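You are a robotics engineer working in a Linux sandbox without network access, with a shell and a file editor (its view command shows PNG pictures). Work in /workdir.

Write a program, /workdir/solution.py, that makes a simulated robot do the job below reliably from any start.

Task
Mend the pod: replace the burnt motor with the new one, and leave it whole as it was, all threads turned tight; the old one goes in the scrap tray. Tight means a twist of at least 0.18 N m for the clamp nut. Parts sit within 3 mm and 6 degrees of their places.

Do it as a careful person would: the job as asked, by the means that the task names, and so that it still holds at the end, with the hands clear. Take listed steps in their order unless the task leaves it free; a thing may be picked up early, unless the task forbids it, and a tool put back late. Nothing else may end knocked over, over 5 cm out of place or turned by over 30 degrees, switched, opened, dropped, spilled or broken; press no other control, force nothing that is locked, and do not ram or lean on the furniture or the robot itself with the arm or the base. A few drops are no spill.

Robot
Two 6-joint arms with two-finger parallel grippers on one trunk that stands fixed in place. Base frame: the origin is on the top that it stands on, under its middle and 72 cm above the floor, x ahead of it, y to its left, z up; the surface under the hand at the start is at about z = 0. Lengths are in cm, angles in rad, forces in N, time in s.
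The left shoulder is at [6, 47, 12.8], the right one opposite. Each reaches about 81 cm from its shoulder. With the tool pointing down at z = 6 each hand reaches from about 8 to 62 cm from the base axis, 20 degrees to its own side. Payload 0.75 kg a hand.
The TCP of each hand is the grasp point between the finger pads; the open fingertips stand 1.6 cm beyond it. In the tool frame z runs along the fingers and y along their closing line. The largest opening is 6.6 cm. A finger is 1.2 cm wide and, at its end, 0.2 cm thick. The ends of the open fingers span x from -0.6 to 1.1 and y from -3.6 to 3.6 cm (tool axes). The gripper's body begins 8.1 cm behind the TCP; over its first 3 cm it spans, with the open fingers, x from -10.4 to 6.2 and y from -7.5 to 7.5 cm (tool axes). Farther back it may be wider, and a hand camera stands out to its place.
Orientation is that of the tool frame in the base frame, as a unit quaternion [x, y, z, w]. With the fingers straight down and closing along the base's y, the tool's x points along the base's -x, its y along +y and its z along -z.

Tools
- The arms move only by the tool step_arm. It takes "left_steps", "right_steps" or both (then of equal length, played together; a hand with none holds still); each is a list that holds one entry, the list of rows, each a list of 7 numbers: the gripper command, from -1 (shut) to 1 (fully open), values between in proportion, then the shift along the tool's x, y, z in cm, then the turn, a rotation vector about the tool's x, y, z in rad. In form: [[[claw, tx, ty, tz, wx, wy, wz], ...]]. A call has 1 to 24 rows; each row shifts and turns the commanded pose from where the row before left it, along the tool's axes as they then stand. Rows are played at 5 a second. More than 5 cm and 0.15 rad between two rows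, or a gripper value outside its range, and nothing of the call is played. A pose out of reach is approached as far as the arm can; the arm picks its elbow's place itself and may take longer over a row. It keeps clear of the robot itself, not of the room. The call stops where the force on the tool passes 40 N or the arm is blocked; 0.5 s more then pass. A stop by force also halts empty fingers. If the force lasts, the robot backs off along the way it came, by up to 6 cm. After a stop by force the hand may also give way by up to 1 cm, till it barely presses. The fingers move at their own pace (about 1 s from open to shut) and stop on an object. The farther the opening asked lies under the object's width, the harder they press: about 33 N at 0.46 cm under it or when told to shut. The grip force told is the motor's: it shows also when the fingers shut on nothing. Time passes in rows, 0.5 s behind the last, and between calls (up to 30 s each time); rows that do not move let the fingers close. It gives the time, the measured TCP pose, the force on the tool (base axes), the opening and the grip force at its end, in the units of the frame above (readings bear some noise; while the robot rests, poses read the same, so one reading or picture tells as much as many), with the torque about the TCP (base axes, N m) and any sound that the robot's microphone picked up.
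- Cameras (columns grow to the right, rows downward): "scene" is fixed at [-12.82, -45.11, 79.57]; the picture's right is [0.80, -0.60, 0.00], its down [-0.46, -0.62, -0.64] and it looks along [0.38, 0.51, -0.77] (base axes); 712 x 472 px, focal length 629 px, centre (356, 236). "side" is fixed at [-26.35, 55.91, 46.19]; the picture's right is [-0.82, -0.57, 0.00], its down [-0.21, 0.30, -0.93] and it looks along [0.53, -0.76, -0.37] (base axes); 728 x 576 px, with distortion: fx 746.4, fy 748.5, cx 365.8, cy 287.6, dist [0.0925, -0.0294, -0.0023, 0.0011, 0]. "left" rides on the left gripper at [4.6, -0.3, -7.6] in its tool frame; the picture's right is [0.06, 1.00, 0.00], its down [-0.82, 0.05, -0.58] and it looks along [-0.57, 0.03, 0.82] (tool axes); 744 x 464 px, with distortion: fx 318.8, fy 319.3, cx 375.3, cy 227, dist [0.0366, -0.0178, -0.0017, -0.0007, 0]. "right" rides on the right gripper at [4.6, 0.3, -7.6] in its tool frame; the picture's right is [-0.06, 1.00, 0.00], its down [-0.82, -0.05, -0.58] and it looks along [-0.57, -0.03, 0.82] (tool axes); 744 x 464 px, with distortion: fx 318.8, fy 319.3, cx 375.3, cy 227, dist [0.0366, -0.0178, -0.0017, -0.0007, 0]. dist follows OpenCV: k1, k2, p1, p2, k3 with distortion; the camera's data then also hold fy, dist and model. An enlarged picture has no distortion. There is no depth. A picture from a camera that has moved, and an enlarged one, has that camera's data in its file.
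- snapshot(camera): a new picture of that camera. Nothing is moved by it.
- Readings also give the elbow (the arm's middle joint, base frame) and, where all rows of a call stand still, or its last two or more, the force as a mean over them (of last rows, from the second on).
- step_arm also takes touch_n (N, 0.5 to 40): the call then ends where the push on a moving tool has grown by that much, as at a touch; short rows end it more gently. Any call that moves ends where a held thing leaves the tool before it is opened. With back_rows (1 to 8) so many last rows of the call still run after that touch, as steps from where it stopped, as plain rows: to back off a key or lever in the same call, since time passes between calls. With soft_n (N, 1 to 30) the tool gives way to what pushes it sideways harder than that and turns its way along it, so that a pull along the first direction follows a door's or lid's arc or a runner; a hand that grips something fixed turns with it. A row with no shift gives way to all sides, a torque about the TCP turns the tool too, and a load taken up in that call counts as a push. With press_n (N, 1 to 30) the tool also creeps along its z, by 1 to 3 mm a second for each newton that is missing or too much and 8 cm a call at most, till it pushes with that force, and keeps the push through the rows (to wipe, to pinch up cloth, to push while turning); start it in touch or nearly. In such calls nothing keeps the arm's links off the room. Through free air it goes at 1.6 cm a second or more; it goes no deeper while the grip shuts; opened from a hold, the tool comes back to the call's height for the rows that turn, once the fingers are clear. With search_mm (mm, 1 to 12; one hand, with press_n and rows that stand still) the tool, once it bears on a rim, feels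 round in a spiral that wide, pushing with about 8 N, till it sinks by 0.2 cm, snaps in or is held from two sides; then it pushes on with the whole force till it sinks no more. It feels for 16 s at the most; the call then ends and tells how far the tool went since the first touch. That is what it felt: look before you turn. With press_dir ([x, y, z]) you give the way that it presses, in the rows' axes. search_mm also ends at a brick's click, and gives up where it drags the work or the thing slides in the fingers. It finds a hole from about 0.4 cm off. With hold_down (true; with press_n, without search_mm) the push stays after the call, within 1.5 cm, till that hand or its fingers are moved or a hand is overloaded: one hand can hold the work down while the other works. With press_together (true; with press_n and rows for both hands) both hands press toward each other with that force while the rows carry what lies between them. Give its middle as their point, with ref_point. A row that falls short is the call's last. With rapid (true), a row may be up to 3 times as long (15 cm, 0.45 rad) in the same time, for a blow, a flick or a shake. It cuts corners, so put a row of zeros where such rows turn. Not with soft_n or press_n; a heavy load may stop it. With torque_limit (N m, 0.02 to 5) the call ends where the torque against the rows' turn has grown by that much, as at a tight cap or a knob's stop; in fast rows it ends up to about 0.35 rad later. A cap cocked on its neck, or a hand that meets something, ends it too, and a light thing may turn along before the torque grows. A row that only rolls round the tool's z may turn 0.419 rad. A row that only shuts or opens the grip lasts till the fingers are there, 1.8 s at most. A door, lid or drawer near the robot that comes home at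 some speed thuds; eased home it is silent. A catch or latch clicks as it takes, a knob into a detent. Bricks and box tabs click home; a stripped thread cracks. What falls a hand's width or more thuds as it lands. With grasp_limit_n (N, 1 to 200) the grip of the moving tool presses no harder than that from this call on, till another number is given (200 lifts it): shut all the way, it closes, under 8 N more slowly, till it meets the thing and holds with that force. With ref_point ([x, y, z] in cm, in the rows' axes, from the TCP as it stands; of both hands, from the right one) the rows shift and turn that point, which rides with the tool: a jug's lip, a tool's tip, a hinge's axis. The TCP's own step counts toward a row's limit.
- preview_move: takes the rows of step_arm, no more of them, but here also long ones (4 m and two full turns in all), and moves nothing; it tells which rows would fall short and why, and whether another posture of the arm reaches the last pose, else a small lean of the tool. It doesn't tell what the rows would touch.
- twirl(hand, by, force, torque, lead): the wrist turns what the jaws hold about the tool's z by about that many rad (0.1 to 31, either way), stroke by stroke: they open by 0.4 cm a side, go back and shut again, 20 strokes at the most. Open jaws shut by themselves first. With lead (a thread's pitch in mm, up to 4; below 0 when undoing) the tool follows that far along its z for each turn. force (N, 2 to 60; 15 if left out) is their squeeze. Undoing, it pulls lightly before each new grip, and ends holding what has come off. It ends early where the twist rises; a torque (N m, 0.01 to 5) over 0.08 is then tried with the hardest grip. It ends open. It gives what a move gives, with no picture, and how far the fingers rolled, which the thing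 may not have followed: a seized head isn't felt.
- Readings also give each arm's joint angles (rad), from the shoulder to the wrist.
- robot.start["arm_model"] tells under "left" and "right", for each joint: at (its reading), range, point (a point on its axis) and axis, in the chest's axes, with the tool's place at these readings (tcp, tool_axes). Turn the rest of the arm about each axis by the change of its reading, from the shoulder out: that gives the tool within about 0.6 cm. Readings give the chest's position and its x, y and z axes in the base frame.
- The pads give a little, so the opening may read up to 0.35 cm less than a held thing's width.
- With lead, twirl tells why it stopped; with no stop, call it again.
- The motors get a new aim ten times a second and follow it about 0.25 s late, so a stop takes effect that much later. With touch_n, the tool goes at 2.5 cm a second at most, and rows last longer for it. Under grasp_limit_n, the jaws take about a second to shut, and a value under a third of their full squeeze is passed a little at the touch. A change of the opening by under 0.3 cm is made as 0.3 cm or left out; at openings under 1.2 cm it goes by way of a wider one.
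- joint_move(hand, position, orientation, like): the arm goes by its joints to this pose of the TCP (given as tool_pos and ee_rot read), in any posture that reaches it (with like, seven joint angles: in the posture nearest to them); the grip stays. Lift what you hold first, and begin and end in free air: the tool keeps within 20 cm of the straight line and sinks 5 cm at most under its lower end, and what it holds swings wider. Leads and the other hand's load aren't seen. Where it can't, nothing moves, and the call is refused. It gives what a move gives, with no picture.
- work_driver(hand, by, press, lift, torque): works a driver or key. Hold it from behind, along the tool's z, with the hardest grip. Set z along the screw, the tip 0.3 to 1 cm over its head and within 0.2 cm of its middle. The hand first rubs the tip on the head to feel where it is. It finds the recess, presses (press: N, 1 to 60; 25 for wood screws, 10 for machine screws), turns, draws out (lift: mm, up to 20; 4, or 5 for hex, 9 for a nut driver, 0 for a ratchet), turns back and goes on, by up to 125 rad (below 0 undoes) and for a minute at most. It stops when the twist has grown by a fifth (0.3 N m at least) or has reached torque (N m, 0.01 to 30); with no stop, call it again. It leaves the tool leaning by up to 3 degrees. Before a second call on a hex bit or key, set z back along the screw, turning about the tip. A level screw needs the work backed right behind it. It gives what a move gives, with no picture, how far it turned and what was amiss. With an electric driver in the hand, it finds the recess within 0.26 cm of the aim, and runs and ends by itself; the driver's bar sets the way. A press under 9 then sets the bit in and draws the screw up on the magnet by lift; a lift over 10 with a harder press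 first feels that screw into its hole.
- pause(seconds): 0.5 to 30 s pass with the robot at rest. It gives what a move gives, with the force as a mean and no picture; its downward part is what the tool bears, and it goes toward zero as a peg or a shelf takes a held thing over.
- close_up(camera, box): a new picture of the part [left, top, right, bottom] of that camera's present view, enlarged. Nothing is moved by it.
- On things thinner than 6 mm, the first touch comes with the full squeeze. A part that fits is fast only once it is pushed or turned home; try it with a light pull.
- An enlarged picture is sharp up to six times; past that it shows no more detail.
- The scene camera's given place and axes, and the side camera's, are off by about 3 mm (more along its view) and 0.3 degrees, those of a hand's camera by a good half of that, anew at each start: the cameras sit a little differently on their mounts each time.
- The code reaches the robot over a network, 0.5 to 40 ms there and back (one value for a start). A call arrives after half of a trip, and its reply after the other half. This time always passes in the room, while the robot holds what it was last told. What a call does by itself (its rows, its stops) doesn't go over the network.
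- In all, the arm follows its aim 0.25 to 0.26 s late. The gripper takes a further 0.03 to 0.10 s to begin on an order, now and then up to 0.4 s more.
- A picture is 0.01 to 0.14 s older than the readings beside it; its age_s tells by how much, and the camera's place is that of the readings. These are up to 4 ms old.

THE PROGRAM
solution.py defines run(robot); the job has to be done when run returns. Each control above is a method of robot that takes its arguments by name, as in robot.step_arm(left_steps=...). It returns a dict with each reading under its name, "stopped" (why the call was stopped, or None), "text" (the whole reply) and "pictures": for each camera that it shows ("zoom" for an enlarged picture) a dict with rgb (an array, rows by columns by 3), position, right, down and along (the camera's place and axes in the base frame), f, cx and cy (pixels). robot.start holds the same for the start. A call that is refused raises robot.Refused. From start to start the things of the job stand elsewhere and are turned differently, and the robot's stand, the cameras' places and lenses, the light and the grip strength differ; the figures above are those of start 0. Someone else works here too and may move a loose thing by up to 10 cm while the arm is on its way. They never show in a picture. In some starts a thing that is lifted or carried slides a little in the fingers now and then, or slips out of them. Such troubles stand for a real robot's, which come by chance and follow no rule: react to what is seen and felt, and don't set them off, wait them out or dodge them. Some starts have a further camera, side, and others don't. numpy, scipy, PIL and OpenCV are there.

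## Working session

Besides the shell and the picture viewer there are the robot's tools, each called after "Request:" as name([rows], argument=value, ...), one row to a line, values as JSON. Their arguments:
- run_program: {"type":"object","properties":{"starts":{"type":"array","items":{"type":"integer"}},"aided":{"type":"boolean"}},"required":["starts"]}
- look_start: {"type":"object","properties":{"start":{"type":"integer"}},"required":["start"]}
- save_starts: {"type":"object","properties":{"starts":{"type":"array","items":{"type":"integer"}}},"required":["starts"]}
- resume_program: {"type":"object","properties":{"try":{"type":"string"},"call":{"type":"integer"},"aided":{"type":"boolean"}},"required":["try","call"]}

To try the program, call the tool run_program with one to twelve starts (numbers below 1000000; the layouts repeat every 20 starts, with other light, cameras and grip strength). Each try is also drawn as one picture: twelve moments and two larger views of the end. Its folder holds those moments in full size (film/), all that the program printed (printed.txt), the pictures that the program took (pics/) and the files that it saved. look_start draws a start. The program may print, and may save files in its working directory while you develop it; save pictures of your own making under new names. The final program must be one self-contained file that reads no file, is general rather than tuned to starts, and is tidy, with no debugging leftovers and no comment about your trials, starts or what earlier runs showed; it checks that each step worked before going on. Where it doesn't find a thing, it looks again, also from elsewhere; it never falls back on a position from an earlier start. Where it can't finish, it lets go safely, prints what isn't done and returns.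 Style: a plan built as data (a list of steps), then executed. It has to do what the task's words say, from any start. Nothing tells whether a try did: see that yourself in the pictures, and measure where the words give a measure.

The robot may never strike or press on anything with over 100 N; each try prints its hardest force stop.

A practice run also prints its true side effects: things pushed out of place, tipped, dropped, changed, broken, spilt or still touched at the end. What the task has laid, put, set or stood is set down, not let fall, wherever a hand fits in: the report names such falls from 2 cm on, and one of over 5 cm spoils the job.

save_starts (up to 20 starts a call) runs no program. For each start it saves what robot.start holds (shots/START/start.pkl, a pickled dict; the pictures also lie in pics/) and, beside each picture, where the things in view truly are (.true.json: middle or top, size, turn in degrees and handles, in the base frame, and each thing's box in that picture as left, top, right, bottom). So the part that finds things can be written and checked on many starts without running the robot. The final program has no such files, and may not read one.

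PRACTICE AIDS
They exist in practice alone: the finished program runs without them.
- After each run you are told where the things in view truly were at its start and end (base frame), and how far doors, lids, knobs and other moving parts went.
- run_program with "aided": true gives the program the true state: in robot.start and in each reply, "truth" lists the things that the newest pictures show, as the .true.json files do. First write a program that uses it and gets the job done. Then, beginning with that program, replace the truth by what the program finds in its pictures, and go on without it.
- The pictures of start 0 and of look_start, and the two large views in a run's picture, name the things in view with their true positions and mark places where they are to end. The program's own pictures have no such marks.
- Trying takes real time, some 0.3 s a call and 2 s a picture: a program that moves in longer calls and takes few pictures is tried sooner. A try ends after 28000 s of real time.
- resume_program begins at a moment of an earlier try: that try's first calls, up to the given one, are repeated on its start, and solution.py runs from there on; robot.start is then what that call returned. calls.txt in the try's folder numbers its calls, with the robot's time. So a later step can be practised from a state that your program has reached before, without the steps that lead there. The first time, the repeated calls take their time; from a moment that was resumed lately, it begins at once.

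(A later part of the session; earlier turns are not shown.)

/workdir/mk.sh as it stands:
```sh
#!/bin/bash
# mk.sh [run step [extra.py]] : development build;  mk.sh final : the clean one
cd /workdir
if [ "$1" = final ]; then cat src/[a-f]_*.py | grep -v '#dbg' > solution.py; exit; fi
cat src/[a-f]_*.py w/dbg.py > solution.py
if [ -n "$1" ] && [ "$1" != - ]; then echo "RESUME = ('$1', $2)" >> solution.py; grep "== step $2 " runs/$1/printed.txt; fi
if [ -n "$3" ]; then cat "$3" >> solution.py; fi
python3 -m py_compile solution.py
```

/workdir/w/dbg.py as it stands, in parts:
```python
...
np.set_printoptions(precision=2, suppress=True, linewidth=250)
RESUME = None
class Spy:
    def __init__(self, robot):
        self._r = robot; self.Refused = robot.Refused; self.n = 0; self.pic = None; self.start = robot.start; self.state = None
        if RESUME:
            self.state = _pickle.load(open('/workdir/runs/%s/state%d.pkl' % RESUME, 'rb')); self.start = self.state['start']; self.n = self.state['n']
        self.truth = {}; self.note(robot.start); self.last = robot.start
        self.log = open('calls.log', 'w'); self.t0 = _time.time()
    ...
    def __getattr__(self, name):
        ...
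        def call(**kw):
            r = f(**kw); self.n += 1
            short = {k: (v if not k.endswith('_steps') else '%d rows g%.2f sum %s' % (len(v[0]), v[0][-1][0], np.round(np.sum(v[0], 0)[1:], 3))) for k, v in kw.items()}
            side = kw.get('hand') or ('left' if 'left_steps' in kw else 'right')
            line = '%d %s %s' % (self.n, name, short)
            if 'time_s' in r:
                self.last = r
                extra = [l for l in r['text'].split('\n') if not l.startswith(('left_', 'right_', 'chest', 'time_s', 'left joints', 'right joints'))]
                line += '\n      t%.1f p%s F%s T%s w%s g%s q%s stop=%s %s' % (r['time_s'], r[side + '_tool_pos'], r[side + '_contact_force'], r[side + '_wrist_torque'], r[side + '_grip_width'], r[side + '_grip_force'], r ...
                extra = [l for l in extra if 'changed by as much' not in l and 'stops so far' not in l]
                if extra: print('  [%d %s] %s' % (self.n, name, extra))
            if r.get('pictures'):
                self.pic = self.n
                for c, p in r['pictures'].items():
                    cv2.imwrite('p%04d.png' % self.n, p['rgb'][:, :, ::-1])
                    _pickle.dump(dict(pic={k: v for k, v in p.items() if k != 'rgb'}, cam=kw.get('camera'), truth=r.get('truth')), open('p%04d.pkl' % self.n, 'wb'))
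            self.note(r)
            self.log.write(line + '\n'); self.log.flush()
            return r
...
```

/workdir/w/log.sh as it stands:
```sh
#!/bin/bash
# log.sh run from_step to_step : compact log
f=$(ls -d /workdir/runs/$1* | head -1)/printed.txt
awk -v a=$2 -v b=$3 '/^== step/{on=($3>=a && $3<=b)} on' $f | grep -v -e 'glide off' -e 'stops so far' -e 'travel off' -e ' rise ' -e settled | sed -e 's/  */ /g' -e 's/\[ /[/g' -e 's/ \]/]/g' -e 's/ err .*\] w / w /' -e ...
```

Request:
run_program(starts=[1,3,5,6,11,14,17,24], aided=true)

```text
start 1: the program ran to its end; ended at 714 s after 565 calls; force stops 0; side effects: none; picture: runs/023_start1/film.png
truly, at the start (base frame, cm): new motor middle [29.9, -24.5, 3.1], turned 0.0 degrees; motor clamp middle [33.7, -6.0, 6.3], turned -90.0 degrees; clamp nut middle [36.5, -6.0, 6.9], turned -90.0 degrees; burnt motor middle [33.7, -6.6, 4.5], turned -90.0 degrees; scrap tray top [33.2, 13.5, 2.4], turned -90.0 degrees; scrap tray middle [33.2, 13.5, 3.2], turned -90.0 degrees; drive pod base middle [35.7, -5.9, 5.4], turned -90.0 degrees; teal work board middle [37.7, -6.0, 1.5], turned -90.0 degrees; pod leaflet middle [64.7, -6.3, 13.3], turned -90.0 degrees
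truly, at the end (base frame, cm): new motor middle [33.7, -6.5, 4.5], turned -91.0 degrees; motor clamp middle [33.8, -6.0, 6.3], turned -91.0 degrees; clamp nut middle [36.5, -6.0, 6.9], turned 35.0 degrees; burnt motor middle [33.3, 13.4, 3.5], turned -90.0 degrees; scrap tray top [33.2, 13.5, 2.4], turned -90.0 degrees; scrap tray middle [33.2, 13.5, 3.2], turned -90.0 degrees; drive pod base middle [35.7, -5.8, 5.4], turned -90.0 degrees; teal work board middle [37.7, -6.0, 1.5], turned -90.0 degrees
-0.09  0.03  0.23] 2.44 true [2.8 0.  4.9] yaw 134.0 tilt 0
   tight -0.813 -0.78 [1.7 1.8 4.4] [-0.11  0.09  0.28] 2.44 true [2.8 0.  4.9] yaw 134.0 tilt 0
   tight -0.792 -0.76 [-1.3 -0.4  2.4] [-0.06 -0.06  0.27] 2.44 true [2.8 0.  4.9] yaw 133.0 tilt 0
   tight -0.773 -0.74 [-2.6 -1.5  1.3] [ 0.03 -0.05  0.34] 2.44 true [2.8 0.  4.9] yaw 132.0 tilt 0
   tight -0.754 -0.72 [-1.5 -0.8  2. ] [-0.03  0.07  0.32] 2.44 true [2.8 0.  4.9] yaw 131.0 tilt 0
   tight -0.737 -0.7 [-2.  -2.4  1.3] [ 0.07 -0.02  0.36] 2.44 true [2.8 0.  4.9] yaw 130.0 tilt 0
   tight -0.717 -0.68 [-2.6 -3.3  0.4] [ 0.04 -0.05  0.38] 2.44 true [2.8 0.  4.9] yaw 129.0 tilt 0
   tight -0.7 -0.66 [-2.9 -3.   0.5] [ 0.   -0.02  0.34] 2.44 true [2.8 0.  4.9] yaw 129.0 tilt 0
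   tight -0.677 -0.64 [-2.6 -1.6  3.1] [0.04 0.   0.36] 2.44 true [2.8 0.  4.9] yaw 128.0 tilt 0
   tight -0.661 -0.62 [-3.3 -6.4  0.8] [ 0.05 -0.01  0.45] 2.44 true [2.8 0.  4.9] yaw 128.0 tilt 0
   tight -0.637 -0.6 [-3.8 -4.6 -0.3] [ 0.04 -0.09  0.39] 2.44 true [2.8 0.  4.9] yaw 127.0 tilt 0
   tight -0.623 -0.58 [-2.5 -5.2  0.7] [ 0.03 -0.08  0.41] 2.44 true [2.8 0.  4.9] yaw 127.0 tilt 0
   tight -0.6 -0.56 [-2.5 -6.4  0.2] [ 0.07 -0.02  0.44] 2.44 true [2.8 0.  4.9] yaw 126.0 tilt 0
   tight -0.579 -0.54 [-4.7 -5.2  0.4] [ 0.06 -0.01  0.41] 2.44 true [2.8 0.  4.9] yaw 126.0 tilt 0
   tight -0.56 -0.52 [-0.4 -0.7  8.2] [-0.17  0.12  0.48] 2.44 true [2.8 0.  4.9] yaw 125.0 tilt 0
   look p556 r 0.90/179 tcp [ 2.77 -0.09  6.96] yaw 86 err [-0.21  0.81  0.06] [ 0.52 -0.82  1.29] w 3.48
   sight nut 0.80/53 moved [-0.05 -0.    0.01] [ 0.08 -0.21  0.02] in pod [ 2.75 -0.    4.21] [ 0.08 -0.21  0.02] | true [2.8 0.  4.9] yaw 125.0 tilt 0
== step 9 take the hands away (call 556, 701 s, real 349 s)
      glide off [-0.08 -0.12 -0.78] behind -0.02 lag [  2.   -20.37  -4.    -0.55  -6.     7.  ] [ 1.4  4.  -1.1]
      glide off [-0.06 -0.09 -0.65] behind 0.10 lag [  2.   -20.03  -9.57  -0.42  -2.2    7.06] [ 1.7  2.3 -2.3]
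      glide off [-0.03 -0.1  -0.5 ] behind 0.20 lag [  1.99 -21.7  -10.13  -0.35  -0.56   7.13] [-0.8  0.1 -2.4]
      glide off [ 0.01  0.01 -0.18] behind 0.13 lag [  1.99 -22.37  -4.7    0.37  -6.61   7.19] [ 0.4 -0.9 -2.5]
      glide off [-0.01 -0.03 -0.09] behind 0.22 lag [  1.99 -23.56  -8.68   0.37  -2.43   7.23] [ 0.8  1.  -1.9]
      glide off [-0.07 -0.06  0.02] behind 0.19 lag [  1.99 -22.15  -9.65   0.36  -5.88   7.26] [-0.9  0.2 -2.4]
   rise 2.42 [-0.04 -0.18 -0.21] [ 0.5  1.4 -2.2]
Done.

start 3: the program ran to its end; ended at 664 s after 531 calls; force stops 0; side effects: none; picture: runs/023_start3/film.png
truly, at the start (base frame, cm): new motor middle [19.9, -19.5, 3.1], turned 0.0 degrees; motor clamp middle [23.7, -1.0, 6.3], turned -90.0 degrees; clamp nut middle [26.5, -1.0, 6.9], turned -90.0 degrees; burnt motor middle [23.7, -1.6, 4.5], turned -90.0 degrees; scrap tray top [23.2, 18.5, 2.4], turned -90.0 degrees; scrap tray middle [23.2, 18.5, 3.2], turned -90.0 degrees; drive pod base middle [25.7, -0.9, 5.4], turned -90.0 degrees; teal work board middle [27.7, -1.0, 1.5], turned -90.0 degrees; pod leaflet middle [54.4, -1.0, 13.3], turned -90.0 degrees
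truly, at the end (base frame, cm): new motor middle [23.7, -1.5, 4.5], turned -90.0 degrees; motor clamp middle [23.8, -1.0, 6.3], turned -90.0 degrees; clamp nut middle [26.5, -0.9, 6.9], turned 77.0 degrees; burnt motor middle [23.0, 18.7, 3.5], turned -90.0 degrees; scrap tray top [23.2, 18.5, 2.4], turned -90.0 degrees; scrap tray middle [23.2, 18.5, 3.2], turned -90.0 degrees; drive pod base middle [25.7, -0.8, 5.4], turned -90.0 degrees; teal work board middle [27.7, -1.0, 1.5], turned -90.0 degrees; pod leaflet middle [54.4, -1.0, 13.3], turned -90.0 degrees
4  4.1] [-0.16  0.09  0.26] 2.45 true [2.9 0.1 4.9] yaw 175.0 tilt 0
   tight -0.857 -0.814 [-0.5  0.2  3.6] [-0.17  0.04  0.3 ] 2.45 true [2.9 0.1 4.9] yaw 174.0 tilt 0
   tight -0.836 -0.794 [-0.2  1.8  4.3] [-0.16  0.1   0.3 ] 2.45 true [2.9 0.1 4.9] yaw 173.0 tilt 0
   tight -0.815 -0.774 [-0.5  0.   4.7] [-0.13  0.05  0.28] 2.45 true [2.9 0.1 4.9] yaw 173.0 tilt 0
   tight -0.796 -0.754 [-1.1 -0.6  2.3] [-0.09  0.02  0.32] 2.45 true [2.9 0.1 4.9] yaw 172.0 tilt 0
   tight -0.778 -0.734 [ 0.5 -1.6  2.1] [-0.06  0.03  0.4 ] 2.45 true [2.9 0.1 4.9] yaw 171.0 tilt 0
   tight -0.757 -0.714 [-0.7 -0.6  2.3] [-0.08  0.05  0.31] 2.45 true [2.9 0.1 4.9] yaw 171.0 tilt 0
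   tight -0.742 -0.694 [-3.2 -5.  -0.6] [ 0.01 -0.02  0.34] 2.45 true [2.9 0.1 4.9] yaw 170.0 tilt 0
   tight -0.716 -0.674 [-2.  -3.7  0.2] [-0.02  0.01  0.37] 2.45 true [2.9 0.1 4.9] yaw 169.0 tilt 0
   tight -0.703 -0.654 [-4.3 -4.8 -0.7] [-0.02  0.04  0.38] 2.45 true [2.9 0.1 4.9] yaw 169.0 tilt 0
   tight -0.679 -0.634 [-1.2 -0.2  4.1] [-0.11 -0.01  0.36] 2.45 true [2.9 0.1 4.9] yaw 169.0 tilt 0
   tight -0.66 -0.614 [-0.4  0.5  2.8] [-0.08  0.    0.36] 2.45 true [2.9 0.1 4.9] yaw 168.0 tilt 0
   tight -0.634 -0.594 [-0.7  0.1  1.6] [-0.06 -0.02  0.36] 2.45 true [2.8 0.1 4.9] yaw 168.0 tilt 0
   tight -0.616 -0.574 [-0.4 -0.3  2.7] [-0.08  0.    0.3 ] 2.45 true [2.8 0.1 4.9] yaw 168.0 tilt 0
   tight -0.597 -0.554 [0.  0.3 4.3] [-0.1   0.02  0.31] 2.45 true [2.8 0.1 4.9] yaw 168.0 tilt 0
   tight -0.576 -0.534 [1.3 3.1 7.7] [-0.14  0.    0.23] 2.45 true [2.8 0.1 4.9] yaw 168.0 tilt 0
   tight -0.557 -0.514 [1.4 3.4 6.2] [-0.11  0.01  0.3 ] 2.45 true [2.8 0.1 4.9] yaw 167.0 tilt 0
   look p524 r 0.91/222 tcp [2.8  0.07 6.91] yaw 100 err [-0.4   0.81 -0.17] [ 1.18 -2.23  3.06] w 3.46
   sight nut 0.68/43 moved [-0.03  0.01  0.05] [ 0.07 -0.11  0.05] in pod [2.77 0.01 4.25] [ 0.07 -0.11  0.05] | true [2.8 0.1 4.9] yaw 167.0 tilt 0
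== step 9 take the hands away (call 524, 652 s, real 322 s)
      glide off [ 0.02 -0.1  -0.5 ] behind -0.40 lag [ -4.   -12.96  -6.    -0.27  -2.    17.  ] [ 2.4  4.3 -0.6]
      glide off [-0.03 -0.21 -0.44] behind -0.21 lag [ -4.01 -12.7  -11.48   1.09  -3.84  17.11] [-0.7 -2.3 -3. ]
      glide off [ 0.   -0.11 -0.1 ] behind -0.30 lag [ -4.01 -14.43  -4.96   2.42  -8.14  17.22] [-1.1 -2.2 -2.9]
      glide off [-0.05 -0.07 -0.05] behind -0.25 lag [ -4.01 -15.12  -7.15  -1.48  -9.56  19.27] [ 0.3 -0.3 -2.2]
   rise 2.51 [-0.17 -0.21  0.15] [ 0.2 -1.8 -3.6]
Done.

start 5: the program ran to its end; ended at 433 s after 329 calls; force stops 0; side effects: none; picture: runs/023_start5/film.png
truly, at the start (base frame, cm): new motor middle [24.9, -14.5, 3.1], turned 0.0 degrees; motor clamp middle [28.7, 4.0, 6.3], turned -90.0 degrees; clamp nut middle [31.5, 4.0, 6.9], turned -90.0 degrees; burnt motor middle [28.7, 3.4, 4.5], turned -90.0 degrees; scrap tray top [28.2, 23.5, 2.4], turned -90.0 degrees; scrap tray middle [28.2, 23.5, 3.2], turned -90.0 degrees; drive pod base middle [30.7, 4.2, 5.4], turned -90.0 degrees; teal work board middle [32.7, 4.0, 1.5], turned -90.0 degrees; pod leaflet middle [59.4, 4.0, 13.3], turned -90.0 degrees
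truly, at the end (base frame, cm): new motor middle [28.6, 3.4, 4.5], turned -90.0 degrees; motor clamp middle [30.2, -10.9, 2.7], turned -88.0 degrees; clamp nut middle [41.5, 3.7, 2.8], turned -126.0 degrees; burnt motor middle [27.6, 24.0, 3.5], turned -90.0 degrees; scrap tray top [28.2, 23.5, 2.4], turned -90.0 degrees; scrap tray middle [28.2, 23.5, 3.2], turned -90.0 degrees; drive pod base middle [30.7, 4.2, 5.4], turned -90.0 degrees; teal work board middle [32.7, 4.0, 1.5], turned -90.0 degrees
14  3.97  2.27 -6.34] [1.1 2.1 2.3]
      glide off [ 0.01 -0.02  0.86] behind 0.12 lag [ 3.1  23.91  5.57  4.52 -2.3  -7.2 ] [-0.4  0.1  4.1]
      glide off [0.04 0.02 0.79] behind 0.30 lag [ 3.1  27.08  6.    5.06 -3.87 -6.07] [ 0.2 -1.6  7.4]
      glide off [0.05 0.03 0.76] behind 0.52 lag [ 3.11 30.26  7.43  5.61 -6.43 -4.94] [-0.6 -4.8 13.8]
   look p306 r 0.74/178 tcp [-0.02 -1.59  3.66] yaw 90 err [ 0.87 -1.08  0.4 ] [ 0.7   3.74 -2.09] w 2.69
   sight new motor 0.75/56 moved [-0.01 -0.06  0.1 ] [ 1.4  -0.37  0.27] in pod [ 0.06 -0.6   1.45] [ 1.32 -1.74 -0.59] | true [-0.  -0.5  2.5] yaw 0.0 tilt 2
   look p308 r 0.80/217 tcp [-0.1  -1.61  3.64] yaw 90 err [ 0.85 -1.13  0.4 ] [ 0.76  3.74 -2.18] w 3.61
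   sight new motor 0.76/57 moved [ 0.03 -0.06  0.04] [ 1.29  0.22 -0.6 ] in pod [ 0.03 -0.66  1.44] [ 1.29  0.22 -0.6 ] | true [-0.  -0.5  2.5] yaw 0.0 tilt 0
== step 6 fit the clamp (call 308, 405 s, real 205 s)
  take clamp right
      glide off [ 0.02  0.05 -1.25] behind -0.25 lag [  3.1  -18.85  -6.    -1.     3.     1.  ] [ 1.   3.8 -1.2]
      glide off [ 0.05  0.1  -1.06] behind -0.19 lag [  3.1  -17.98  -9.53  -1.42   9.63   3.67] [-0.1  0.6 -3.6]
      glide off [ 0.06  0.16 -0.68] behind -0.32 lag [  3.11 -14.11 -13.05  -1.94  16.97   4.34] [ 1.   3.6 -2.5]
      glide off [-0.02 -0.14 -0.51] behind -0.24 lag [  3.11 -14.23 -14.58   1.09  10.75  -1.99] [-0.4 -1.4 -3.1]
      glide off [ 0.05 -0.07 -0.2 ] behind -0.30 lag [  3.12 -15.36  -8.1    3.08   3.11  -3.32] [ 0.1 -0.4 -2. ]
      glide off [ 0.07 -0.    0.05] behind -0.35 lag [  3.12 -13.86 -10.92   4.99   7.41  -2.78] [ 0.2  0.7 -2.7]
   rise 4.61 [ 0.03 -0.16  0.12] [-0.2 -0.8 -1.8]
   travel off [ 0.12  0.08 -0.12]
   look p318 r 0.82/59 tcp [ 9.8  -9.79  5.  ] yaw 180 err [ 0.85 -1.13  0.4 ] [ 0.76  3.74 -2.18] w 2.81
   sight clamp 0.00/0 moved [ 0. -0.  0.] [ 0. -0. -0.] in pod [10.03 -9.86  0.17] [ 0.   -0.   -0.03] | true [  1.5 -14.9   0.7] yaw 2.0 tilt 0
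Trouble: fit the clamp: the clamp isn't seen where it should be
   look p320 r 0.78/71 tcp [ 9.91 -9.84  4.97] yaw 180 err [ 0.85 -1.13  0.4 ] [ 0.76  3.74 -2.18] w 3.61
   look p323 r 0.81/117 tcp [ 9.71 -9.68  9.99] yaw -178 err [ 0.64 -1.14  0.49] [ 0.68  3.33 -1.08] w 6.6
   LOCATE clamp true [  1.5 -14.9   0.7] yaw 2.0 tilt 0 p328
Trouble: fit the clamp: there is no room for the clamp
Trouble: fit the clamp: there is no room for the clamp
Trouble: fit the clamp: there is no room for the clamp
Not done: fit the clamp

start 6: the program ran to its end; ended at 633 s after 508 calls; force stops 0; side effects: none; picture: runs/023_start6/film.png
truly, at the start (base frame, cm): new motor middle [24.9, -9.5, 3.1], turned 0.0 degrees; motor clamp middle [28.7, 9.0, 6.3], turned -90.0 degrees; clamp nut middle [31.5, 9.0, 6.9], turned -90.0 degrees; burnt motor middle [28.7, 8.4, 4.5], turned -90.0 degrees; scrap tray top [28.2, 28.5, 2.4], turned -90.0 degrees; scrap tray middle [28.2, 28.5, 3.2], turned -90.0 degrees; drive pod base middle [30.7, 9.2, 5.4], turned -90.0 degrees; teal work board middle [32.7, 9.0, 1.5], turned -90.0 degrees; pod leaflet middle [59.4, 9.0, 13.3], turned -90.0 degrees
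truly, at the end (base frame, cm): new motor middle [28.7, 8.4, 4.5], turned -90.0 degrees; motor clamp middle [28.7, 9.0, 6.3], turned -91.0 degrees; clamp nut middle [31.5, 9.0, 6.9], turned -24.0 degrees; burnt motor middle [28.2, 28.8, 3.5], turned -89.0 degrees; scrap tray top [28.2, 28.5, 2.4], turned -90.0 degrees; scrap tray middle [28.2, 28.5, 3.2], turned -90.0 degrees; drive pod base middle [30.7, 9.1, 5.4], turned -90.0 degrees; teal work board middle [32.7, 9.0, 1.5], turned -90.0 degrees; pod leaflet middle [59.4, 9.0, 13.3], turned -90.0 degrees
m] ['head pan, tilt: [0.576, 0.96]']
   tight -0.658 -0.606 [-2.4  1.4  4.3] [ 0.11 -0.08  0.33] 2.46 true [2.8 0.  4.9] yaw 67.0 tilt 0
  [492 step_arm] ['head pan, tilt: [0.576, 0.96]']
   tight -0.637 -0.586 [-2.1  3.2  5.4] [ 0.12 -0.08  0.4 ] 2.46 true [2.8 0.  4.9] yaw 67.0 tilt 0
  [493 step_arm] ['head pan, tilt: [0.576, 0.96]']
   tight -0.618 -0.566 [-3.2  3.2  3.6] [ 0.08 -0.06  0.27] 2.46 true [2.8 0.  4.9] yaw 67.0 tilt 0
  [494 step_arm] ['head pan, tilt: [0.576, 0.96]']
   tight -0.586 -0.546 [-2.8  1.6  4.8] [ 0.09 -0.1   0.2 ] 2.43 true [2.8 0.  4.9] yaw 66.0 tilt 0
  [495 step_arm] ['head pan, tilt: [0.576, 0.96]']
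   tight -0.564 -0.526 [-3.6  4.1  0.9] [ 0.04 -0.12  0.21] 2.43 true [2.8 0.  4.9] yaw 66.0 tilt 0
  [496 step_arm] ['head pan, tilt: [0.576, 0.96]']
   tight -0.543 -0.506 [-3.7  3.4  1.4] [ 0.02 -0.06  0.23] 2.43 true [2.8 0.  4.9] yaw 66.0 tilt 0
  [497 step_arm] ['head pan, tilt: [0.576, 0.96]']
  [498 step_arm] ['head pan, tilt: [0.576, 0.96]']
   look p499 l 0.83/273 tcp [2.55 0.15 6.85] yaw -27 err [ 0.06 -0.59  0.13] [-1.58  0.44 -2.57] w 3.43
   sight nut 0.89/58 moved [-0.01  0.02 -0.03] [-0.23 -0.04 -0.08] in pod [2.79 0.02 4.17] [-0.23 -0.04 -0.08] | true [2.8 0.  4.9] yaw 66.0 tilt 0
== step 9 take the hands away (call 499, 621 s, real 325 s)
  [500 step_arm] ['head pan, tilt: [0.576, 0.96]']
      glide off [ 0.09  0.05 -0.89] behind -0.04 lag [  2.   -18.18  -6.    -2.39   3.    22.  ] [ 0.7 -2.5 -1.9]
  [501 step_arm] ['head pan, tilt: [0.576, 0.96]']
      glide off [ 0.02  0.16 -0.84] behind 0.16 lag [  2.01 -18.72 -10.66   0.02   3.34  21.98] [-0.4  0.1 -2.6]
  [502 step_arm] ['head pan, tilt: [0.576, 0.96]']
      glide off [ 0.07  0.07 -0.6 ] behind 0.17 lag [  2.01 -21.27  -8.33   2.6    1.76  21.96] [ 1.1 -0.8 -2.5]
  [503 step_arm] ['head pan, tilt: [0.576, 0.96]']
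      glide off [ 0.03  0.09 -0.33] behind 0.15 lag [  2.02 -18.81 -10.99   5.     3.63  21.94] [ 0.7 -0.5 -4.1]
  [504 step_arm] ['head pan, tilt: [0.576, 0.96]']
      glide off [-0.1  -0.05 -0.21] behind 0.28 lag [  2.02 -19.35 -12.65  -1.08   6.48  21.92] [-0.7  0.1 -3.4]
  [505 step_arm] ['head pan, tilt: [0.576, 0.96]']
      glide off [-0.05 -0.01  0.05] behind 0.23 lag [  3.03 -21.48 -10.56  -3.59   5.14  20.9 ] [-0.6  0.4 -2.1]
  [506 step_arm] ['head pan, tilt: [0.576, 0.96]']
   rise 3.09 [ 0.08  0.11 -0.27] [-1.4  0.3 -3.1]
  [507 step_arm] ['head pan, tilt: [0.576, 0.96]']
  [508 step_arm] ['head pan, tilt: [0.576, 0.96]']
Done.

start 11: the program ran to its end; ended at 599 s after 458 calls; force stops 0; side effects: none; picture: runs/023_start11/film.png
truly, at the start (base frame, cm): new motor middle [24.9, -19.5, 3.1], turned 0.0 degrees; motor clamp middle [28.7, -1.0, 6.3], turned -90.0 degrees; clamp nut middle [31.5, -1.0, 6.9], turned -90.0 degrees; burnt motor middle [28.7, -1.6, 4.5], turned -90.0 degrees; scrap tray top [28.2, 18.5, 2.4], turned -90.0 degrees; scrap tray middle [28.2, 18.5, 3.2], turned -90.0 degrees; drive pod base middle [30.7, -0.9, 5.4], turned -90.0 degrees; teal work board middle [32.7, -1.0, 1.5], turned -90.0 degrees; pod leaflet middle [59.4, -1.0, 13.3], turned -90.0 degrees
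truly, at the end (base frame, cm): new motor middle [28.7, -1.6, 4.5], turned -90.0 degrees; motor clamp middle [28.8, -1.0, 6.3], turned -90.0 degrees; clamp nut middle [31.5, -1.0, 6.9], turned 96.0 degrees; burnt motor middle [27.4, 18.0, 3.5], turned -90.0 degrees; scrap tray top [28.2, 18.5, 2.4], turned -90.0 degrees; scrap tray middle [28.2, 18.5, 3.2], turned -90.0 degrees; drive pod base middle [30.7, -0.8, 5.4], turned -90.0 degrees; teal work board middle [32.7, -1.0, 1.5], turned -90.0 degrees

   tight -0.883 -0.84 [1.  1.7 4.3] [-0.15  0.08  0.35] 2.44 true [2.8 0.  4.9] yaw 191.0 tilt 0
   tight -0.866 -0.82 [0.8 1.  4.3] [-0.12  0.09  0.34] 2.44 true [2.8 0.  4.9] yaw 190.0 tilt 0
   tight -0.848 -0.8 [1.7 1.1 3.9] [-0.11  0.04  0.36] 2.44 true [2.8 0.  4.9] yaw 190.0 tilt 0
   tight -0.829 -0.78 [-2.4 -5.   1.3] [0.09 0.07 0.38] 2.47 true [2.8 0.  4.9] yaw 189.0 tilt 0
   tight -0.806 -0.76 [-0.8 -1.2  3. ] [0.05 0.05 0.38] 2.47 true [2.8 0.  4.9] yaw 188.0 tilt 0
   tight -0.792 -0.74 [-0.3 -0.7  5.1] [-0.02  0.12  0.42] 2.47 true [2.8 0.  4.9] yaw 188.0 tilt 0
   tight -0.771 -0.72 [ 0.  -1.5  4.1] [0.02 0.07 0.45] 2.47 true [2.8 0.  4.9] yaw 188.0 tilt 0
   tight -0.749 -0.7 [-3.8 -6.   0.1] [ 0.09 -0.08  0.41] 2.44 true [2.8 0.  4.9] yaw 187.0 tilt 0
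   tight -0.724 -0.68 [-3.7 -7.5  0.3] [ 0.12 -0.07  0.42] 2.47 true [2.8 0.  4.9] yaw 187.0 tilt 0
   tight -0.71 -0.66 [-3.4 -5.2  0.4] [ 0.09 -0.04  0.41] 2.47 true [2.8 0.  4.9] yaw 187.0 tilt 0
   tight -0.686 -0.64 [-3.9 -6.6  1. ] [ 0.06 -0.04  0.4 ] 2.47 true [2.8 0.  4.9] yaw 187.0 tilt 0
   tight -0.665 -0.62 [-2.7 -6.2  0.3] [ 0.08 -0.04  0.39] 2.47 true [2.8 0.  4.9] yaw 186.0 tilt 0
   tight -0.646 -0.6 [-3.2 -6.6  0. ] [ 0.09 -0.07  0.37] 2.47 true [2.8 0.  4.9] yaw 186.0 tilt 0
   tight -0.614 -0.58 [-4.8 -9.7 -0.2] [ 0.1  -0.08  0.24] 2.44 true [2.8 0.  4.9] yaw 186.0 tilt 0
   tight -0.595 -0.56 [-0.4 -2.7  9. ] [-0.27  0.25  0.2 ] 2.47 true [2.8 0.  4.9] yaw 186.0 tilt 0
   tight -0.579 -0.54 [-2.4 -4.9  7.7] [-0.04  0.17  0.27] 2.44 true [2.8 0.  4.9] yaw 186.0 tilt 0
   tight -0.56 -0.52 [-2.9 -5.7  8.3] [0.03 0.17 0.33] 2.44 true [2.8 0.  4.9] yaw 186.0 tilt 0
   look p451 r 0.87/198 tcp [ 2.91 -0.14  6.91] yaw 93 err [ 0.57 -0.15  0.09] [ 0.97  3.01 -2.79] w 3.43
   sight nut 0.65/39 moved [-0.03  0.02 -0.  ] [ 0.13 -0.08  0.01] in pod [2.77 0.02 4.2 ] [ 0.13 -0.08  0.01] | true [2.8 0.  4.9] yaw 186.0 tilt 0
== step 9 take the hands away (call 451, 586 s, real 297 s)
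      glide off [ 0.03  0.04 -0.74] behind -0.17 lag [  2.97 -21.22  -3.     0.13  -1.     8.  ] [ 2.3  3.9 -1.2]
      glide off [-0.01 -0.06 -0.7 ] behind 0.05 lag [  2.98 -20.44  -7.22   0.18  -0.59   7.48] [ 1.1  0.6 -2.5]
      glide off [-0.06 -0.13 -0.51] behind 0.11 lag [  2.99 -19.65  -9.43   0.23  -0.18   6.97] [ 0.4 -0.3 -3.1]
      glide off [-0.    0.02  0.01] behind -0.16 lag [  2.99 -20.86  -0.65   0.46  -6.08   6.45] [ 0.8 -1.7 -3. ]
   rise 2.46 [ 0.02 -0.11 -0.04] [-0.6  0.2 -3.2]
Done.

start 14: the program ran to its end; ended at 701 s after 598 calls; force stops 0; side effects: dp base was pushed out of place; dp nut is still touched; picture: runs/023_start14/film.png
truly, at the start (base frame, cm): new motor middle [19.9, -14.5, 3.1], turned 0.0 degrees; motor clamp middle [23.7, 4.0, 6.3], turned -90.0 degrees; clamp nut middle [26.5, 4.0, 6.9], turned -90.0 degrees; burnt motor middle [23.7, 3.4, 4.5], turned -90.0 degrees; scrap tray top [23.2, 23.5, 2.4], turned -90.0 degrees; drive pod base middle [25.7, 4.1, 5.4], turned -90.0 degrees; teal work board middle [27.7, 4.0, 1.5], turned -90.0 degrees; scrap tray middle [23.2, 23.5, 3.2], turned -90.0 degrees; pod leaflet middle [54.4, 4.0, 13.3], turned -90.0 degrees
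truly, at the end (base frame, cm): new motor middle [23.7, 0.0, 5.7], turned -82.0 degrees; motor clamp middle [23.8, 0.6, 7.5], turned -83.0 degrees; clamp nut middle [26.5, 1.1, 8.5], turned 156.0 degrees; burnt motor middle [23.0, 24.2, 3.5], turned -91.0 degrees; scrap tray top [23.2, 23.5, 2.4], turned -90.0 degrees; drive pod base middle [25.6, 1.1, 6.5], turned -83.0 degrees; teal work board middle [27.7, 4.0, 1.5], turned -90.0 degrees; scrap tray middle [23.2, 23.5, 3.2], turned -90.0 degrees; pod leaflet middle [54.4, 4.0, 13.3], turned -90.0 degrees
5.17] | true [2.8 0.1 5.5] yaw 212.0 tilt 0
      glide off [ 0.   -0.   -0.97] behind -0.00 lag [ 1.93 25.37 -6.   -3.37  3.   10.  ] [-3.8 -7.3 -0.9]
      glide off [ 0.   -0.   -0.97] behind 0.25 lag [ 1.92 21.96 -8.59 -3.38  6.   10.12] [-3.1 -8.2 -3.4]
      glide off [-0.01 -0.04 -0.97] behind 0.50 lag [ 1.92 17.55 -9.17 -3.38  6.99  8.25] [-3.6 -7.5 -5.5]
      glide off [-0.02 -0.1  -0.96] behind 0.74 lag [  1.92  17.14 -14.76  -3.39   9.99   6.37] [-2.  -7.4 -7.6]
      glide off [-0.03 -0.11 -0.94] behind 0.98 lag [  1.91   9.73 -10.34  -3.4    5.98   6.5 ] [-3.4 -8.3 -9.5]
Trouble: screw the clamp nut on: the right hand is held down
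      glide off [ 0.    0.   -0.96] behind -0.01 lag [ 1.93 13.34 -6.   -3.37  5.    6.01] [-2.8 -7.3 -4.9]
      glide off [-0.01 -0.01 -0.96] behind 0.24 lag [  1.92  13.05 -13.81  -3.37  11.1    4.13] [-1.7 -3.7 -6. ]
      glide off [-0.02 -0.03 -0.9 ] behind 0.43 lag [ -0.09   9.77 -16.62  -3.38  12.19   4.25] [-4.2 -7.5 -9.1]
      glide off [-0.06 -0.1  -0.81] behind 0.59 lag [ -0.09   9.48 -19.44  -3.38  13.29   4.38] [-4.  -6.5 -9.5]
      glide off [-0.03 -0.07 -0.47] behind 0.50 lag [ -0.1    9.2  -15.25  -3.39   9.38   4.5 ] [-1.8 -4.4 -7.9]
      glide off [-0.05 -0.1  -0.44] behind 0.72 lag [ -0.11   8.91 -21.06  -3.39  14.48   4.62] [-3.2 -7.9 -9.8]
      glide off [-0.08 -0.16 -0.29] behind 0.82 lag [ -0.12   8.63 -23.87  -3.39  13.57   4.74] [-3.7 -6.1 -9.7]
Trouble: screw the clamp nut on: the right hand is held down
      glide off [-0.   -0.06 -0.62] behind 0.14 lag [-0.09  5.56 -8.   -3.38  1.    4.34] [ -3.7 -11.6  -9.3]
      glide off [-0.02 -0.07 -0.48] behind 0.25 lag [ -0.09   3.45 -11.12  -3.38   2.24   4.47] [-4.1 -9.  -9. ]
      glide off [-0.01 -0.08 -0.25] behind 0.27 lag [ -0.09   3.34 -10.25  -3.39   3.47   4.6 ] [-1.4 -2.6 -6.9]
      glide off [-0.   -0.09 -0.13] behind 0.40 lag [ -0.09   3.22 -13.37  -3.39   4.71   4.74] [-3.2 -7.6 -9.8]
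      glide off [-0.   -0.09 -0.11] behind 0.52 lag [ -0.09   3.16 -17.71  -3.39   9.11   4.81] [-2.7 -6.2 -8.8]
      glide off [-0.02 -0.11 -0.08] behind 0.60 lag [ -0.09   3.11 -19.4   -3.39   9.85   4.87] [ -3.9  -7.5 -10.6]
Trouble: screw the clamp nut on: the right hand is held down
   rise 0.46 [-0.02 -0.09 -0.56] [-1.3 -2.9 -8.2]
  [598 step_arm] ['stopped in row 6 (right hand): the arm was blocked; the commanded pose is now the measured one']
Trouble: screw the clamp nut on: the right hand met something
Not done: screw the clamp nut on

start 17: the program ran to its end; ended at 310 s after 229 calls; force stops 0; side effects: none; picture: runs/023_start17/film.png
truly, at the start (base frame, cm): new motor middle [29.9, -19.5, 3.1], turned 0.0 degrees; motor clamp middle [33.7, -1.0, 6.3], turned -90.0 degrees; clamp nut middle [36.5, -1.0, 6.9], turned -90.0 degrees; burnt motor middle [33.7, -1.6, 4.5], turned -90.0 degrees; scrap tray top [33.2, 18.5, 2.4], turned -90.0 degrees; scrap tray middle [33.2, 18.5, 3.2], turned -90.0 degrees; drive pod base middle [35.7, -0.9, 5.4], turned -90.0 degrees; teal work board middle [37.7, -1.0, 1.5], turned -90.0 degrees; pod leaflet middle [64.4, -1.0, 13.3], turned -90.0 degrees
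truly, at the end (base frame, cm): new motor middle [29.9, -19.5, 3.1], turned 0.0 degrees; motor clamp middle [43.5, -11.0, 2.7], turned -89.0 degrees; clamp nut middle [44.5, -5.0, 2.8], turned -158.0 degrees; burnt motor middle [47.8, 4.4, 3.1], turned -89.0 degrees; scrap tray top [33.2, 18.5, 2.4], turned -90.0 degrees; teal work board middle [37.7, -1.0, 1.5], turned -90.0 degrees; drive pod base middle [35.7, -0.9, 5.4], turned -90.0 degrees; pod leaflet middle [64.4, -1.0, 13.3], turned -90.0 degrees; scrap tray middle [33.2, 18.5, 3.2], turned -90.0 degrees
ok p208 r 0.00/0 tcp [13.79  3.54  2.87] yaw -90 err [ 0.22 -0.08  0.02] [-0.29  2.63 -2.28] w 2.69
   sight burnt motor 0.72/158 moved [ 0.02  0.08 -0.04] [ 1.1  -0.04  0.16] in pod [13.75  5.49  0.97] [1.04 0.74 0.04] | true [13.7  5.4  2.1] yaw 0.0 tilt 1
      glide off [ 0.07 -0.01  1.51] behind -0.71 lag [ 0.   12.91 10.    3.   -3.   -1.  ] [-7.8 -8.1  1.1]
      glide off [0.12 0.04 1.5 ] behind -0.47 lag [-0.   13.24 18.94  5.52 -7.62 -1.74] [-2.2 -2.2  2.6]
      glide off [0.22 0.14 1.49] behind -0.24 lag [-0.   13.57 22.87  7.66 -3.53 -1.49] [0.5 0.4 2.8]
      glide off [0.22 0.15 1.47] behind 0.00 lag [ 2.   13.9  28.81  1.67 -5.56 -4.23] [-1.3 -1.9  4.1]
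      glide off [0.22 0.16 1.47] behind 0.25 lag [ 1.99 16.24 32.75  0.45 -5.48 -6.98] [-2.9 -3.8  4.9]
      glide off [0.22 0.17 1.45] behind 0.48 lag [ 1.99 20.57 30.68 -4.07  0.79 -4.72] [-1.7 -2.7  4.9]
      glide off [0.2  0.17 1.43] behind 0.71 lag [ 1.99 20.9  34.62 -3.77 -0.84 -1.47] [ 4.7  1.  11.5]
   look p219 r 0.00/0 tcp [14.08  3.34  1.5 ] yaw -90 err [ 0.22 -0.08  0.02] [-0.29  2.63 -2.28] w 3.59
   sight burnt motor 0.74/175 moved [-0.   -0.08  0.01] [-0.8  -0.02  0.21] in pod [14.19  5.43 -0.04] [-0.8  -0.02  0.32] | true [14.1  5.4  1.1] yaw 1.0 tilt 0
  take burnt motor left
      glide off [ 0.25  0.23 -0.61] behind -0.89 lag [  2.   -23.86  22.     2.   -11.    -4.  ] [-3.  -2.9 -2.6]
      glide off [ 0.22  0.19 -0.54] behind -0.71 lag [  2.   -25.81  19.38   1.03  -2.98  -4.15] [-1.9 -2.2 -1.5]
      glide off [-0.01  0.02 -0.69] behind -0.31 lag [  2.   -26.76   9.75  -1.54   0.79  -0.3 ] [-2.5 -1.2 -2.3]
      glide off [-0.06 -0.01 -0.65] behind -0.10 lag [  2.   -28.72   5.13  -2.81   2.85   2.56] [ 0.9  1.5 -2. ]
      glide off [-0.08  0.   -0.34] behind -0.16 lag [  2.01 -28.67   8.5   -2.08  -1.09   5.41] [-1.3 -1.4 -2.3]
      glide off [-0.04  0.06  0.03] behind -0.28 lag [  2.01 -30.62  16.88  -3.7   -5.47   5.26] [-2.3 -2.8 -3. ]
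   rise 4.26 [0.35 0.16 0.54] [-0.5 -0.6 -2.9]
Trouble: lay the burnt motor in the scrap tray: the right hand can't reach [48.2  2.5 14. ]
  take burnt motor left
Trouble: lay the burnt motor in the scrap tray: the right hand can't reach [48.2  2.5 14. ]
  take burnt motor left
Trouble: lay the burnt motor in the scrap tray: the right hand can't reach [48.2  2.5 14. ]
  take burnt motor left
Trouble: lay the burnt motor in the scrap tray: the right hand can't reach [48.3  2.5 14. ]
Not done: lay the burnt motor in the scrap tray

start 24: the program ran to its end; ended at 678 s after 547 calls; force stops 0; side effects: none; picture: runs/023_start24/film.png
truly, at the start (base frame, cm): new motor middle [19.9, -24.5, 3.1], turned 0.0 degrees; motor clamp middle [23.7, -6.0, 6.3], turned -90.0 degrees; clamp nut middle [26.5, -6.0, 6.9], turned -90.0 degrees; burnt motor middle [23.7, -6.6, 4.5], turned -90.0 degrees; scrap tray top [23.2, 13.5, 2.4], turned -90.0 degrees; scrap tray middle [23.2, 13.5, 3.2], turned -90.0 degrees; drive pod base middle [25.7, -5.9, 5.4], turned -90.0 degrees; teal work board middle [27.7, -6.0, 1.5], turned -90.0 degrees; pod leaflet middle [54.4, -6.0, 13.3], turned -90.0 degrees
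truly, at the end (base frame, cm): new motor middle [23.7, -6.6, 4.5], turned -92.0 degrees; motor clamp middle [23.8, -6.0, 6.3], turned -91.0 degrees; clamp nut middle [26.5, -6.0, 6.9], turned 58.0 degrees; burnt motor middle [23.3, 14.1, 3.5], turned -89.0 degrees; scrap tray top [23.2, 13.5, 2.4], turned -90.0 degrees; scrap tray middle [23.2, 13.5, 3.2], turned -90.0 degrees; drive pod base middle [25.7, -5.9, 5.4], turned -91.0 degrees; teal work board middle [27.7, -6.0, 1.5], turned -90.0 degrees; pod leaflet middle [54.4, -6.0, 13.3], turned -90.0 degrees
 [ 0.05 -0.07  0.28] 2.48 true [2.8 0.  4.9] yaw 150.0 tilt 0
   tight -0.796 -0.776 [-1.5 -2.3  0.5] [ 0.05 -0.04  0.23] 2.48 true [2.8 0.  4.9] yaw 150.0 tilt 0
   tight -0.773 -0.756 [-2.1 -3.2  0.2] [ 0.06 -0.08  0.22] 2.48 true [2.8 0.  4.9] yaw 150.0 tilt 0
   tight -0.749 -0.736 [-1.5 -2.7  0.6] [ 0.03 -0.06  0.23] 2.48 true [2.8 0.  4.9] yaw 150.0 tilt 0
   tight -0.73 -0.716 [-1.8 -2.1  0.6] [ 0.02 -0.06  0.18] 2.48 true [2.8 0.  4.9] yaw 150.0 tilt 0
   tight -0.71 -0.696 [-1.9 -0.5  1.7] [-0.02  0.    0.2 ] 2.48 true [2.8 0.  4.9] yaw 149.0 tilt 0
   tight -0.689 -0.676 [ 0.4 -0.3  1.9] [-0.03 -0.02  0.15] 2.48 true [2.8 0.  4.9] yaw 149.0 tilt 0
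   tight -0.668 -0.656 [-1.1 -1.2  2. ] [ 0.01 -0.02  0.2 ] 2.48 true [2.8 0.  4.9] yaw 149.0 tilt 0
   tight -0.653 -0.636 [-1.4 -0.2  1.3] [ 0.   -0.08  0.21] 2.48 true [2.8 0.  4.9] yaw 149.0 tilt 0
   tight -0.627 -0.616 [1.  0.2 2. ] [-0.05  0.03  0.24] 2.48 true [2.8 0.  4.9] yaw 149.0 tilt 0
   tight -0.607 -0.596 [-1.4 -2.8  3.8] [0.06 0.03 0.22] 2.44 true [2.8 0.  4.9] yaw 149.0 tilt 0
   tight -0.593 -0.576 [-0.1 -0.7  2.7] [-0.07  0.03  0.28] 2.44 true [2.8 0.  4.9] yaw 149.0 tilt 0
   tight -0.574 -0.556 [-1.4 -1.6 -0.1] [-0.01 -0.03  0.33] 2.44 true [2.8 0.  4.9] yaw 148.0 tilt 0
   tight -0.555 -0.536 [-0.7 -2.1 -0.1] [-0.01 -0.04  0.34] 2.44 true [2.8 0.  4.9] yaw 148.0 tilt 0
   tight -0.539 -0.516 [-1.6 -2.   0.4] [-0.03  0.01  0.35] 2.44 true [2.8 0.  4.9] yaw 148.0 tilt 0
   tight -0.524 -0.496 [-1.2 -2.4 -0.2] [0.   0.02 0.37] 2.44 true [2.8 0.  4.9] yaw 148.0 tilt 0
   look p539 r 0.87/173 tcp [2.74 0.08 6.9 ] yaw 87 err [-0.72  0.27 -0.03] [ 1.88 -0.66 -5.95] w 3.46
   sight nut 0.85/53 moved [-0.05  0.   -0.  ] [ 0.11 -0.27  0.  ] in pod [2.75 0.   4.2 ] [ 0.11 -0.27  0.  ] | true [2.8 0.  4.9] yaw 148.0 tilt 0
== step 9 take the hands away (call 539, 664 s, real 327 s)
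      glide off [ 0.03 -0.03 -0.82] behind -0.01 lag [ -5.   -18.24  -5.     6.38   1.    -4.  ] [-0.1  0.5 -2. ]
      glide off [-0.04 -0.12 -0.74] behind 0.16 lag [ -4.99 -20.67  -7.78   6.4    1.2   -4.1 ] [-0.1 -0.2 -2.2]
      glide off [-0.01 -0.07 -0.47] behind 0.14 lag [ -4.99 -17.1  -10.56   6.82   4.45  -4.2 ] [ 0.8  1.3 -2.1]
      glide off [ 0.   -0.06 -0.25] behind 0.17 lag [ -4.98 -18.52 -12.34   7.47   4.08  -4.29] [-0.1 -0.5 -3. ]
      glide off [ 0.   -0.03 -0.03] behind 0.20 lag [ -4.98 -20.95 -10.11   8.25   3.08  -4.39] [ 0.5  0.  -2.8]
   rise 2.47 [-0.06 -0.14 -0.19] [-0.5  0.1 -2.9]
Done.
```

```bash
cd /workdir && python3 - <<'E'
s=open('w/dbg.py').read()
s=s.replace("RESUME = None\n","""RESUME = None
import builtins as _b
_out = open('log.txt', 'w')
def print(*a):
    _b.print(*a, file=_out, flush=True)
    if not str(a[0]).startswith((' ', '==')): _b.print(*a)
""")
s=s.replace("'stops so far' not in l","'stops so far' not in l and 'head pan' not in l")
open('w/dbg.py','w').write(s)
E
sed -i 's#^f=.*#d=$(ls -d /workdir/runs/$1* | head -1); f=$d/log.txt; [ -f $f ] || f=$d/printed.txt#; s#-e settled#-e settled -e "head pan"#' w/log.sh
sed -i 's#grep "== step $2 " runs/$1/printed.txt#grep -h "== step $2 " runs/$1/printed.txt runs/$1/log.txt#' mk.sh
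grep -h -e Trouble -e SLIP -e 'blocked \[' -e LOCATE -e '== step 0' -e '^  \[' runs/023_*/printed.txt | grep -v -e 'head pan' -e 'stops so far' -e 'LOCATE tray true \[-0.5' -e 'LOCATE new motor true \[ *-3.8' | cut -c1-150; w/log.sh 023_start14 7 7 | head -40
```

```text
== step 0 find the pod, the tray and the new motor (call 0, 0 s, real 0 s)
   blocked [0.12 0.05 0.4 ]
  [524 step_arm] ['stopped in row 16 (right hand): the torque grew by the amount asked; the commanded pose is now the measured one']
== step 0 find the pod, the tray and the new motor (call 0, 0 s, real 0 s)
Trouble: screw the clamp nut on: the right hand is held down
  [419 step_arm] ['stopped in row 14 (right hand): the torque grew by the amount asked; the commanded pose is now the measured one']
== step 0 find the pod, the tray and the new motor (call 0, 0 s, real 0 s)
Trouble: fit the new motor: the new motor isn't seen where it should be
   LOCATE new motor true [ -7.6 -22.3   1.1] yaw 87.0 tilt 0 p232
   blocked [0.09 0.01 0.41]
   blocked [-0.12  0.02  0.29]
Trouble: fit the new motor: the new motor doesn't sit in its place
   blocked [-0.02  0.08  0.42]
Trouble: screw the clamp nut on: the right hand is held down
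Trouble: screw the clamp nut on: the right hand is held down
Trouble: screw the clamp nut on: the right hand is held down
  [598 step_arm] ['stopped in row 6 (right hand): the arm was blocked; the commanded pose is now the measured one']
Trouble: screw the clamp nut on: the right hand met something
== step 0 find the pod, the tray and the new motor (call 0, 0 s, real 0 s)
Trouble: lay the burnt motor in the scrap tray: the right hand can't reach [48.2  2.5 14. ]
Trouble: lay the burnt motor in the scrap tray: the right hand can't reach [48.2  2.5 14. ]
Trouble: lay the burnt motor in the scrap tray: the right hand can't reach [48.2  2.5 14. ]
Trouble: lay the burnt motor in the scrap tray: the right hand can't reach [48.3  2.5 14. ]
== step 0 find the pod, the tray and the new motor (call 0, 0 s, real 0 s)
  [497 step_arm] ['stopped in row 19 (right hand): the torque grew by the amount asked; the commanded pose is now the measured one']
== step 0 find the pod, the tray and the new motor (call 0, 0 s, real 0 s)
Trouble: fit the clamp: the clamp isn't seen where it should be
   LOCATE clamp true [  5.2 -15.9   0.7] yaw 5.0 tilt 0 p298
  [491 step_arm] ['stopped in row 15 (right hand): the torque grew by the amount asked; the commanded pose is now the measured one']
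== step 0 find the pod, the tray and the new motor (call 0, 0 s, real 0 s)
Trouble: fit the clamp: the clamp isn't seen where it should be
   LOCATE clamp true [  1.5 -14.9   0.7] yaw 2.0 tilt 0 p328
Trouble: fit the clamp: there is no room for the clamp
Trouble: fit the clamp: there is no room for the clamp
Trouble: fit the clamp: there is no room for the clamp
== step 0 find the pod, the tray and the new motor (call 0, 0 s, real 0 s)
== step 7 screw the clamp nut on (call 508, 598 s, real 298 s)
 take nut right
 look p518 r 0.56/22 tcp [10.36 -3.71 5.21] yaw 10 w 3.3
 sight nut 0.94/62 pod [10.97 -3.83 -0.13] [0.93 0.14 -167.2] | true [10.8 -3.9 0.8] yaw -9.0 tilt 0
 look p522 r 0.00/0 tcp [11. -3.86 4.28] yaw 13 w 3.3
 sight nut 0.94/68 pod [10.94 -3.85 -0.13] [1. 0.04 -166.46] | true [10.8 -3.9 0.8] yaw -9.0 tilt 0
 look p550 r 0.82/298 tcp [2.6 -0.19 8.46] yaw -124 w 2.46
 sight nut 0.93/52 pod [2.65 -0.16 6.21] [-0.79 -1.25 55.85] | true [2.7 -0.2 6.9] yaw 213.0 tilt 1
 look p553 r 0.79/287 tcp [2.79 -0.05 8.91] yaw -125 w 2.46
 sight nut 0.86/43 pod [2.74 -0.06 6.57] [1.48 0.48 55.76] | true [2.8 0. 7.4] yaw 213.0 tilt 1
 look p557 r 0.79/290 tcp [2.88 0.09 8.94] yaw -125 w 2.46
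 sight nut 0.82/45 pod [2.85 -0. 6.57] [-0.6 0.71 55.83] | true [2.9 0.1 7.4] yaw 213.0 tilt 1
 look p561 r 0.79/288 tcp [2.82 0.11 8.27] yaw -125 w 2.46
 sight nut 0.91/48 pod [2.79 0.01 5.87] [-0.98 0.47 55.75] | true [2.9 0.1 6.7] yaw 213.0 tilt 1
 look p569 r 0.79/273 tcp [2.8 0.04 7.11] yaw -125 w 2.46
 sight nut 0.93/55 pod [2.77 -0.06 4.72] [-0.68 0.17 55.17] | true [2.8 0.1 5.5] yaw 212.0 tilt 0
Trouble: screw the clamp nut on: the right hand is held down
Trouble: screw the clamp nut on: the right hand is held down
Trouble: screw the clamp nut on: the right hand is held down
 [598 step_arm] ['stopped in row 6 (right hand): the arm was blocked; the commanded pose is now the measured one']
Trouble: screw the clamp nut on: the right hand met something
Not done: screw the clamp nut on
```

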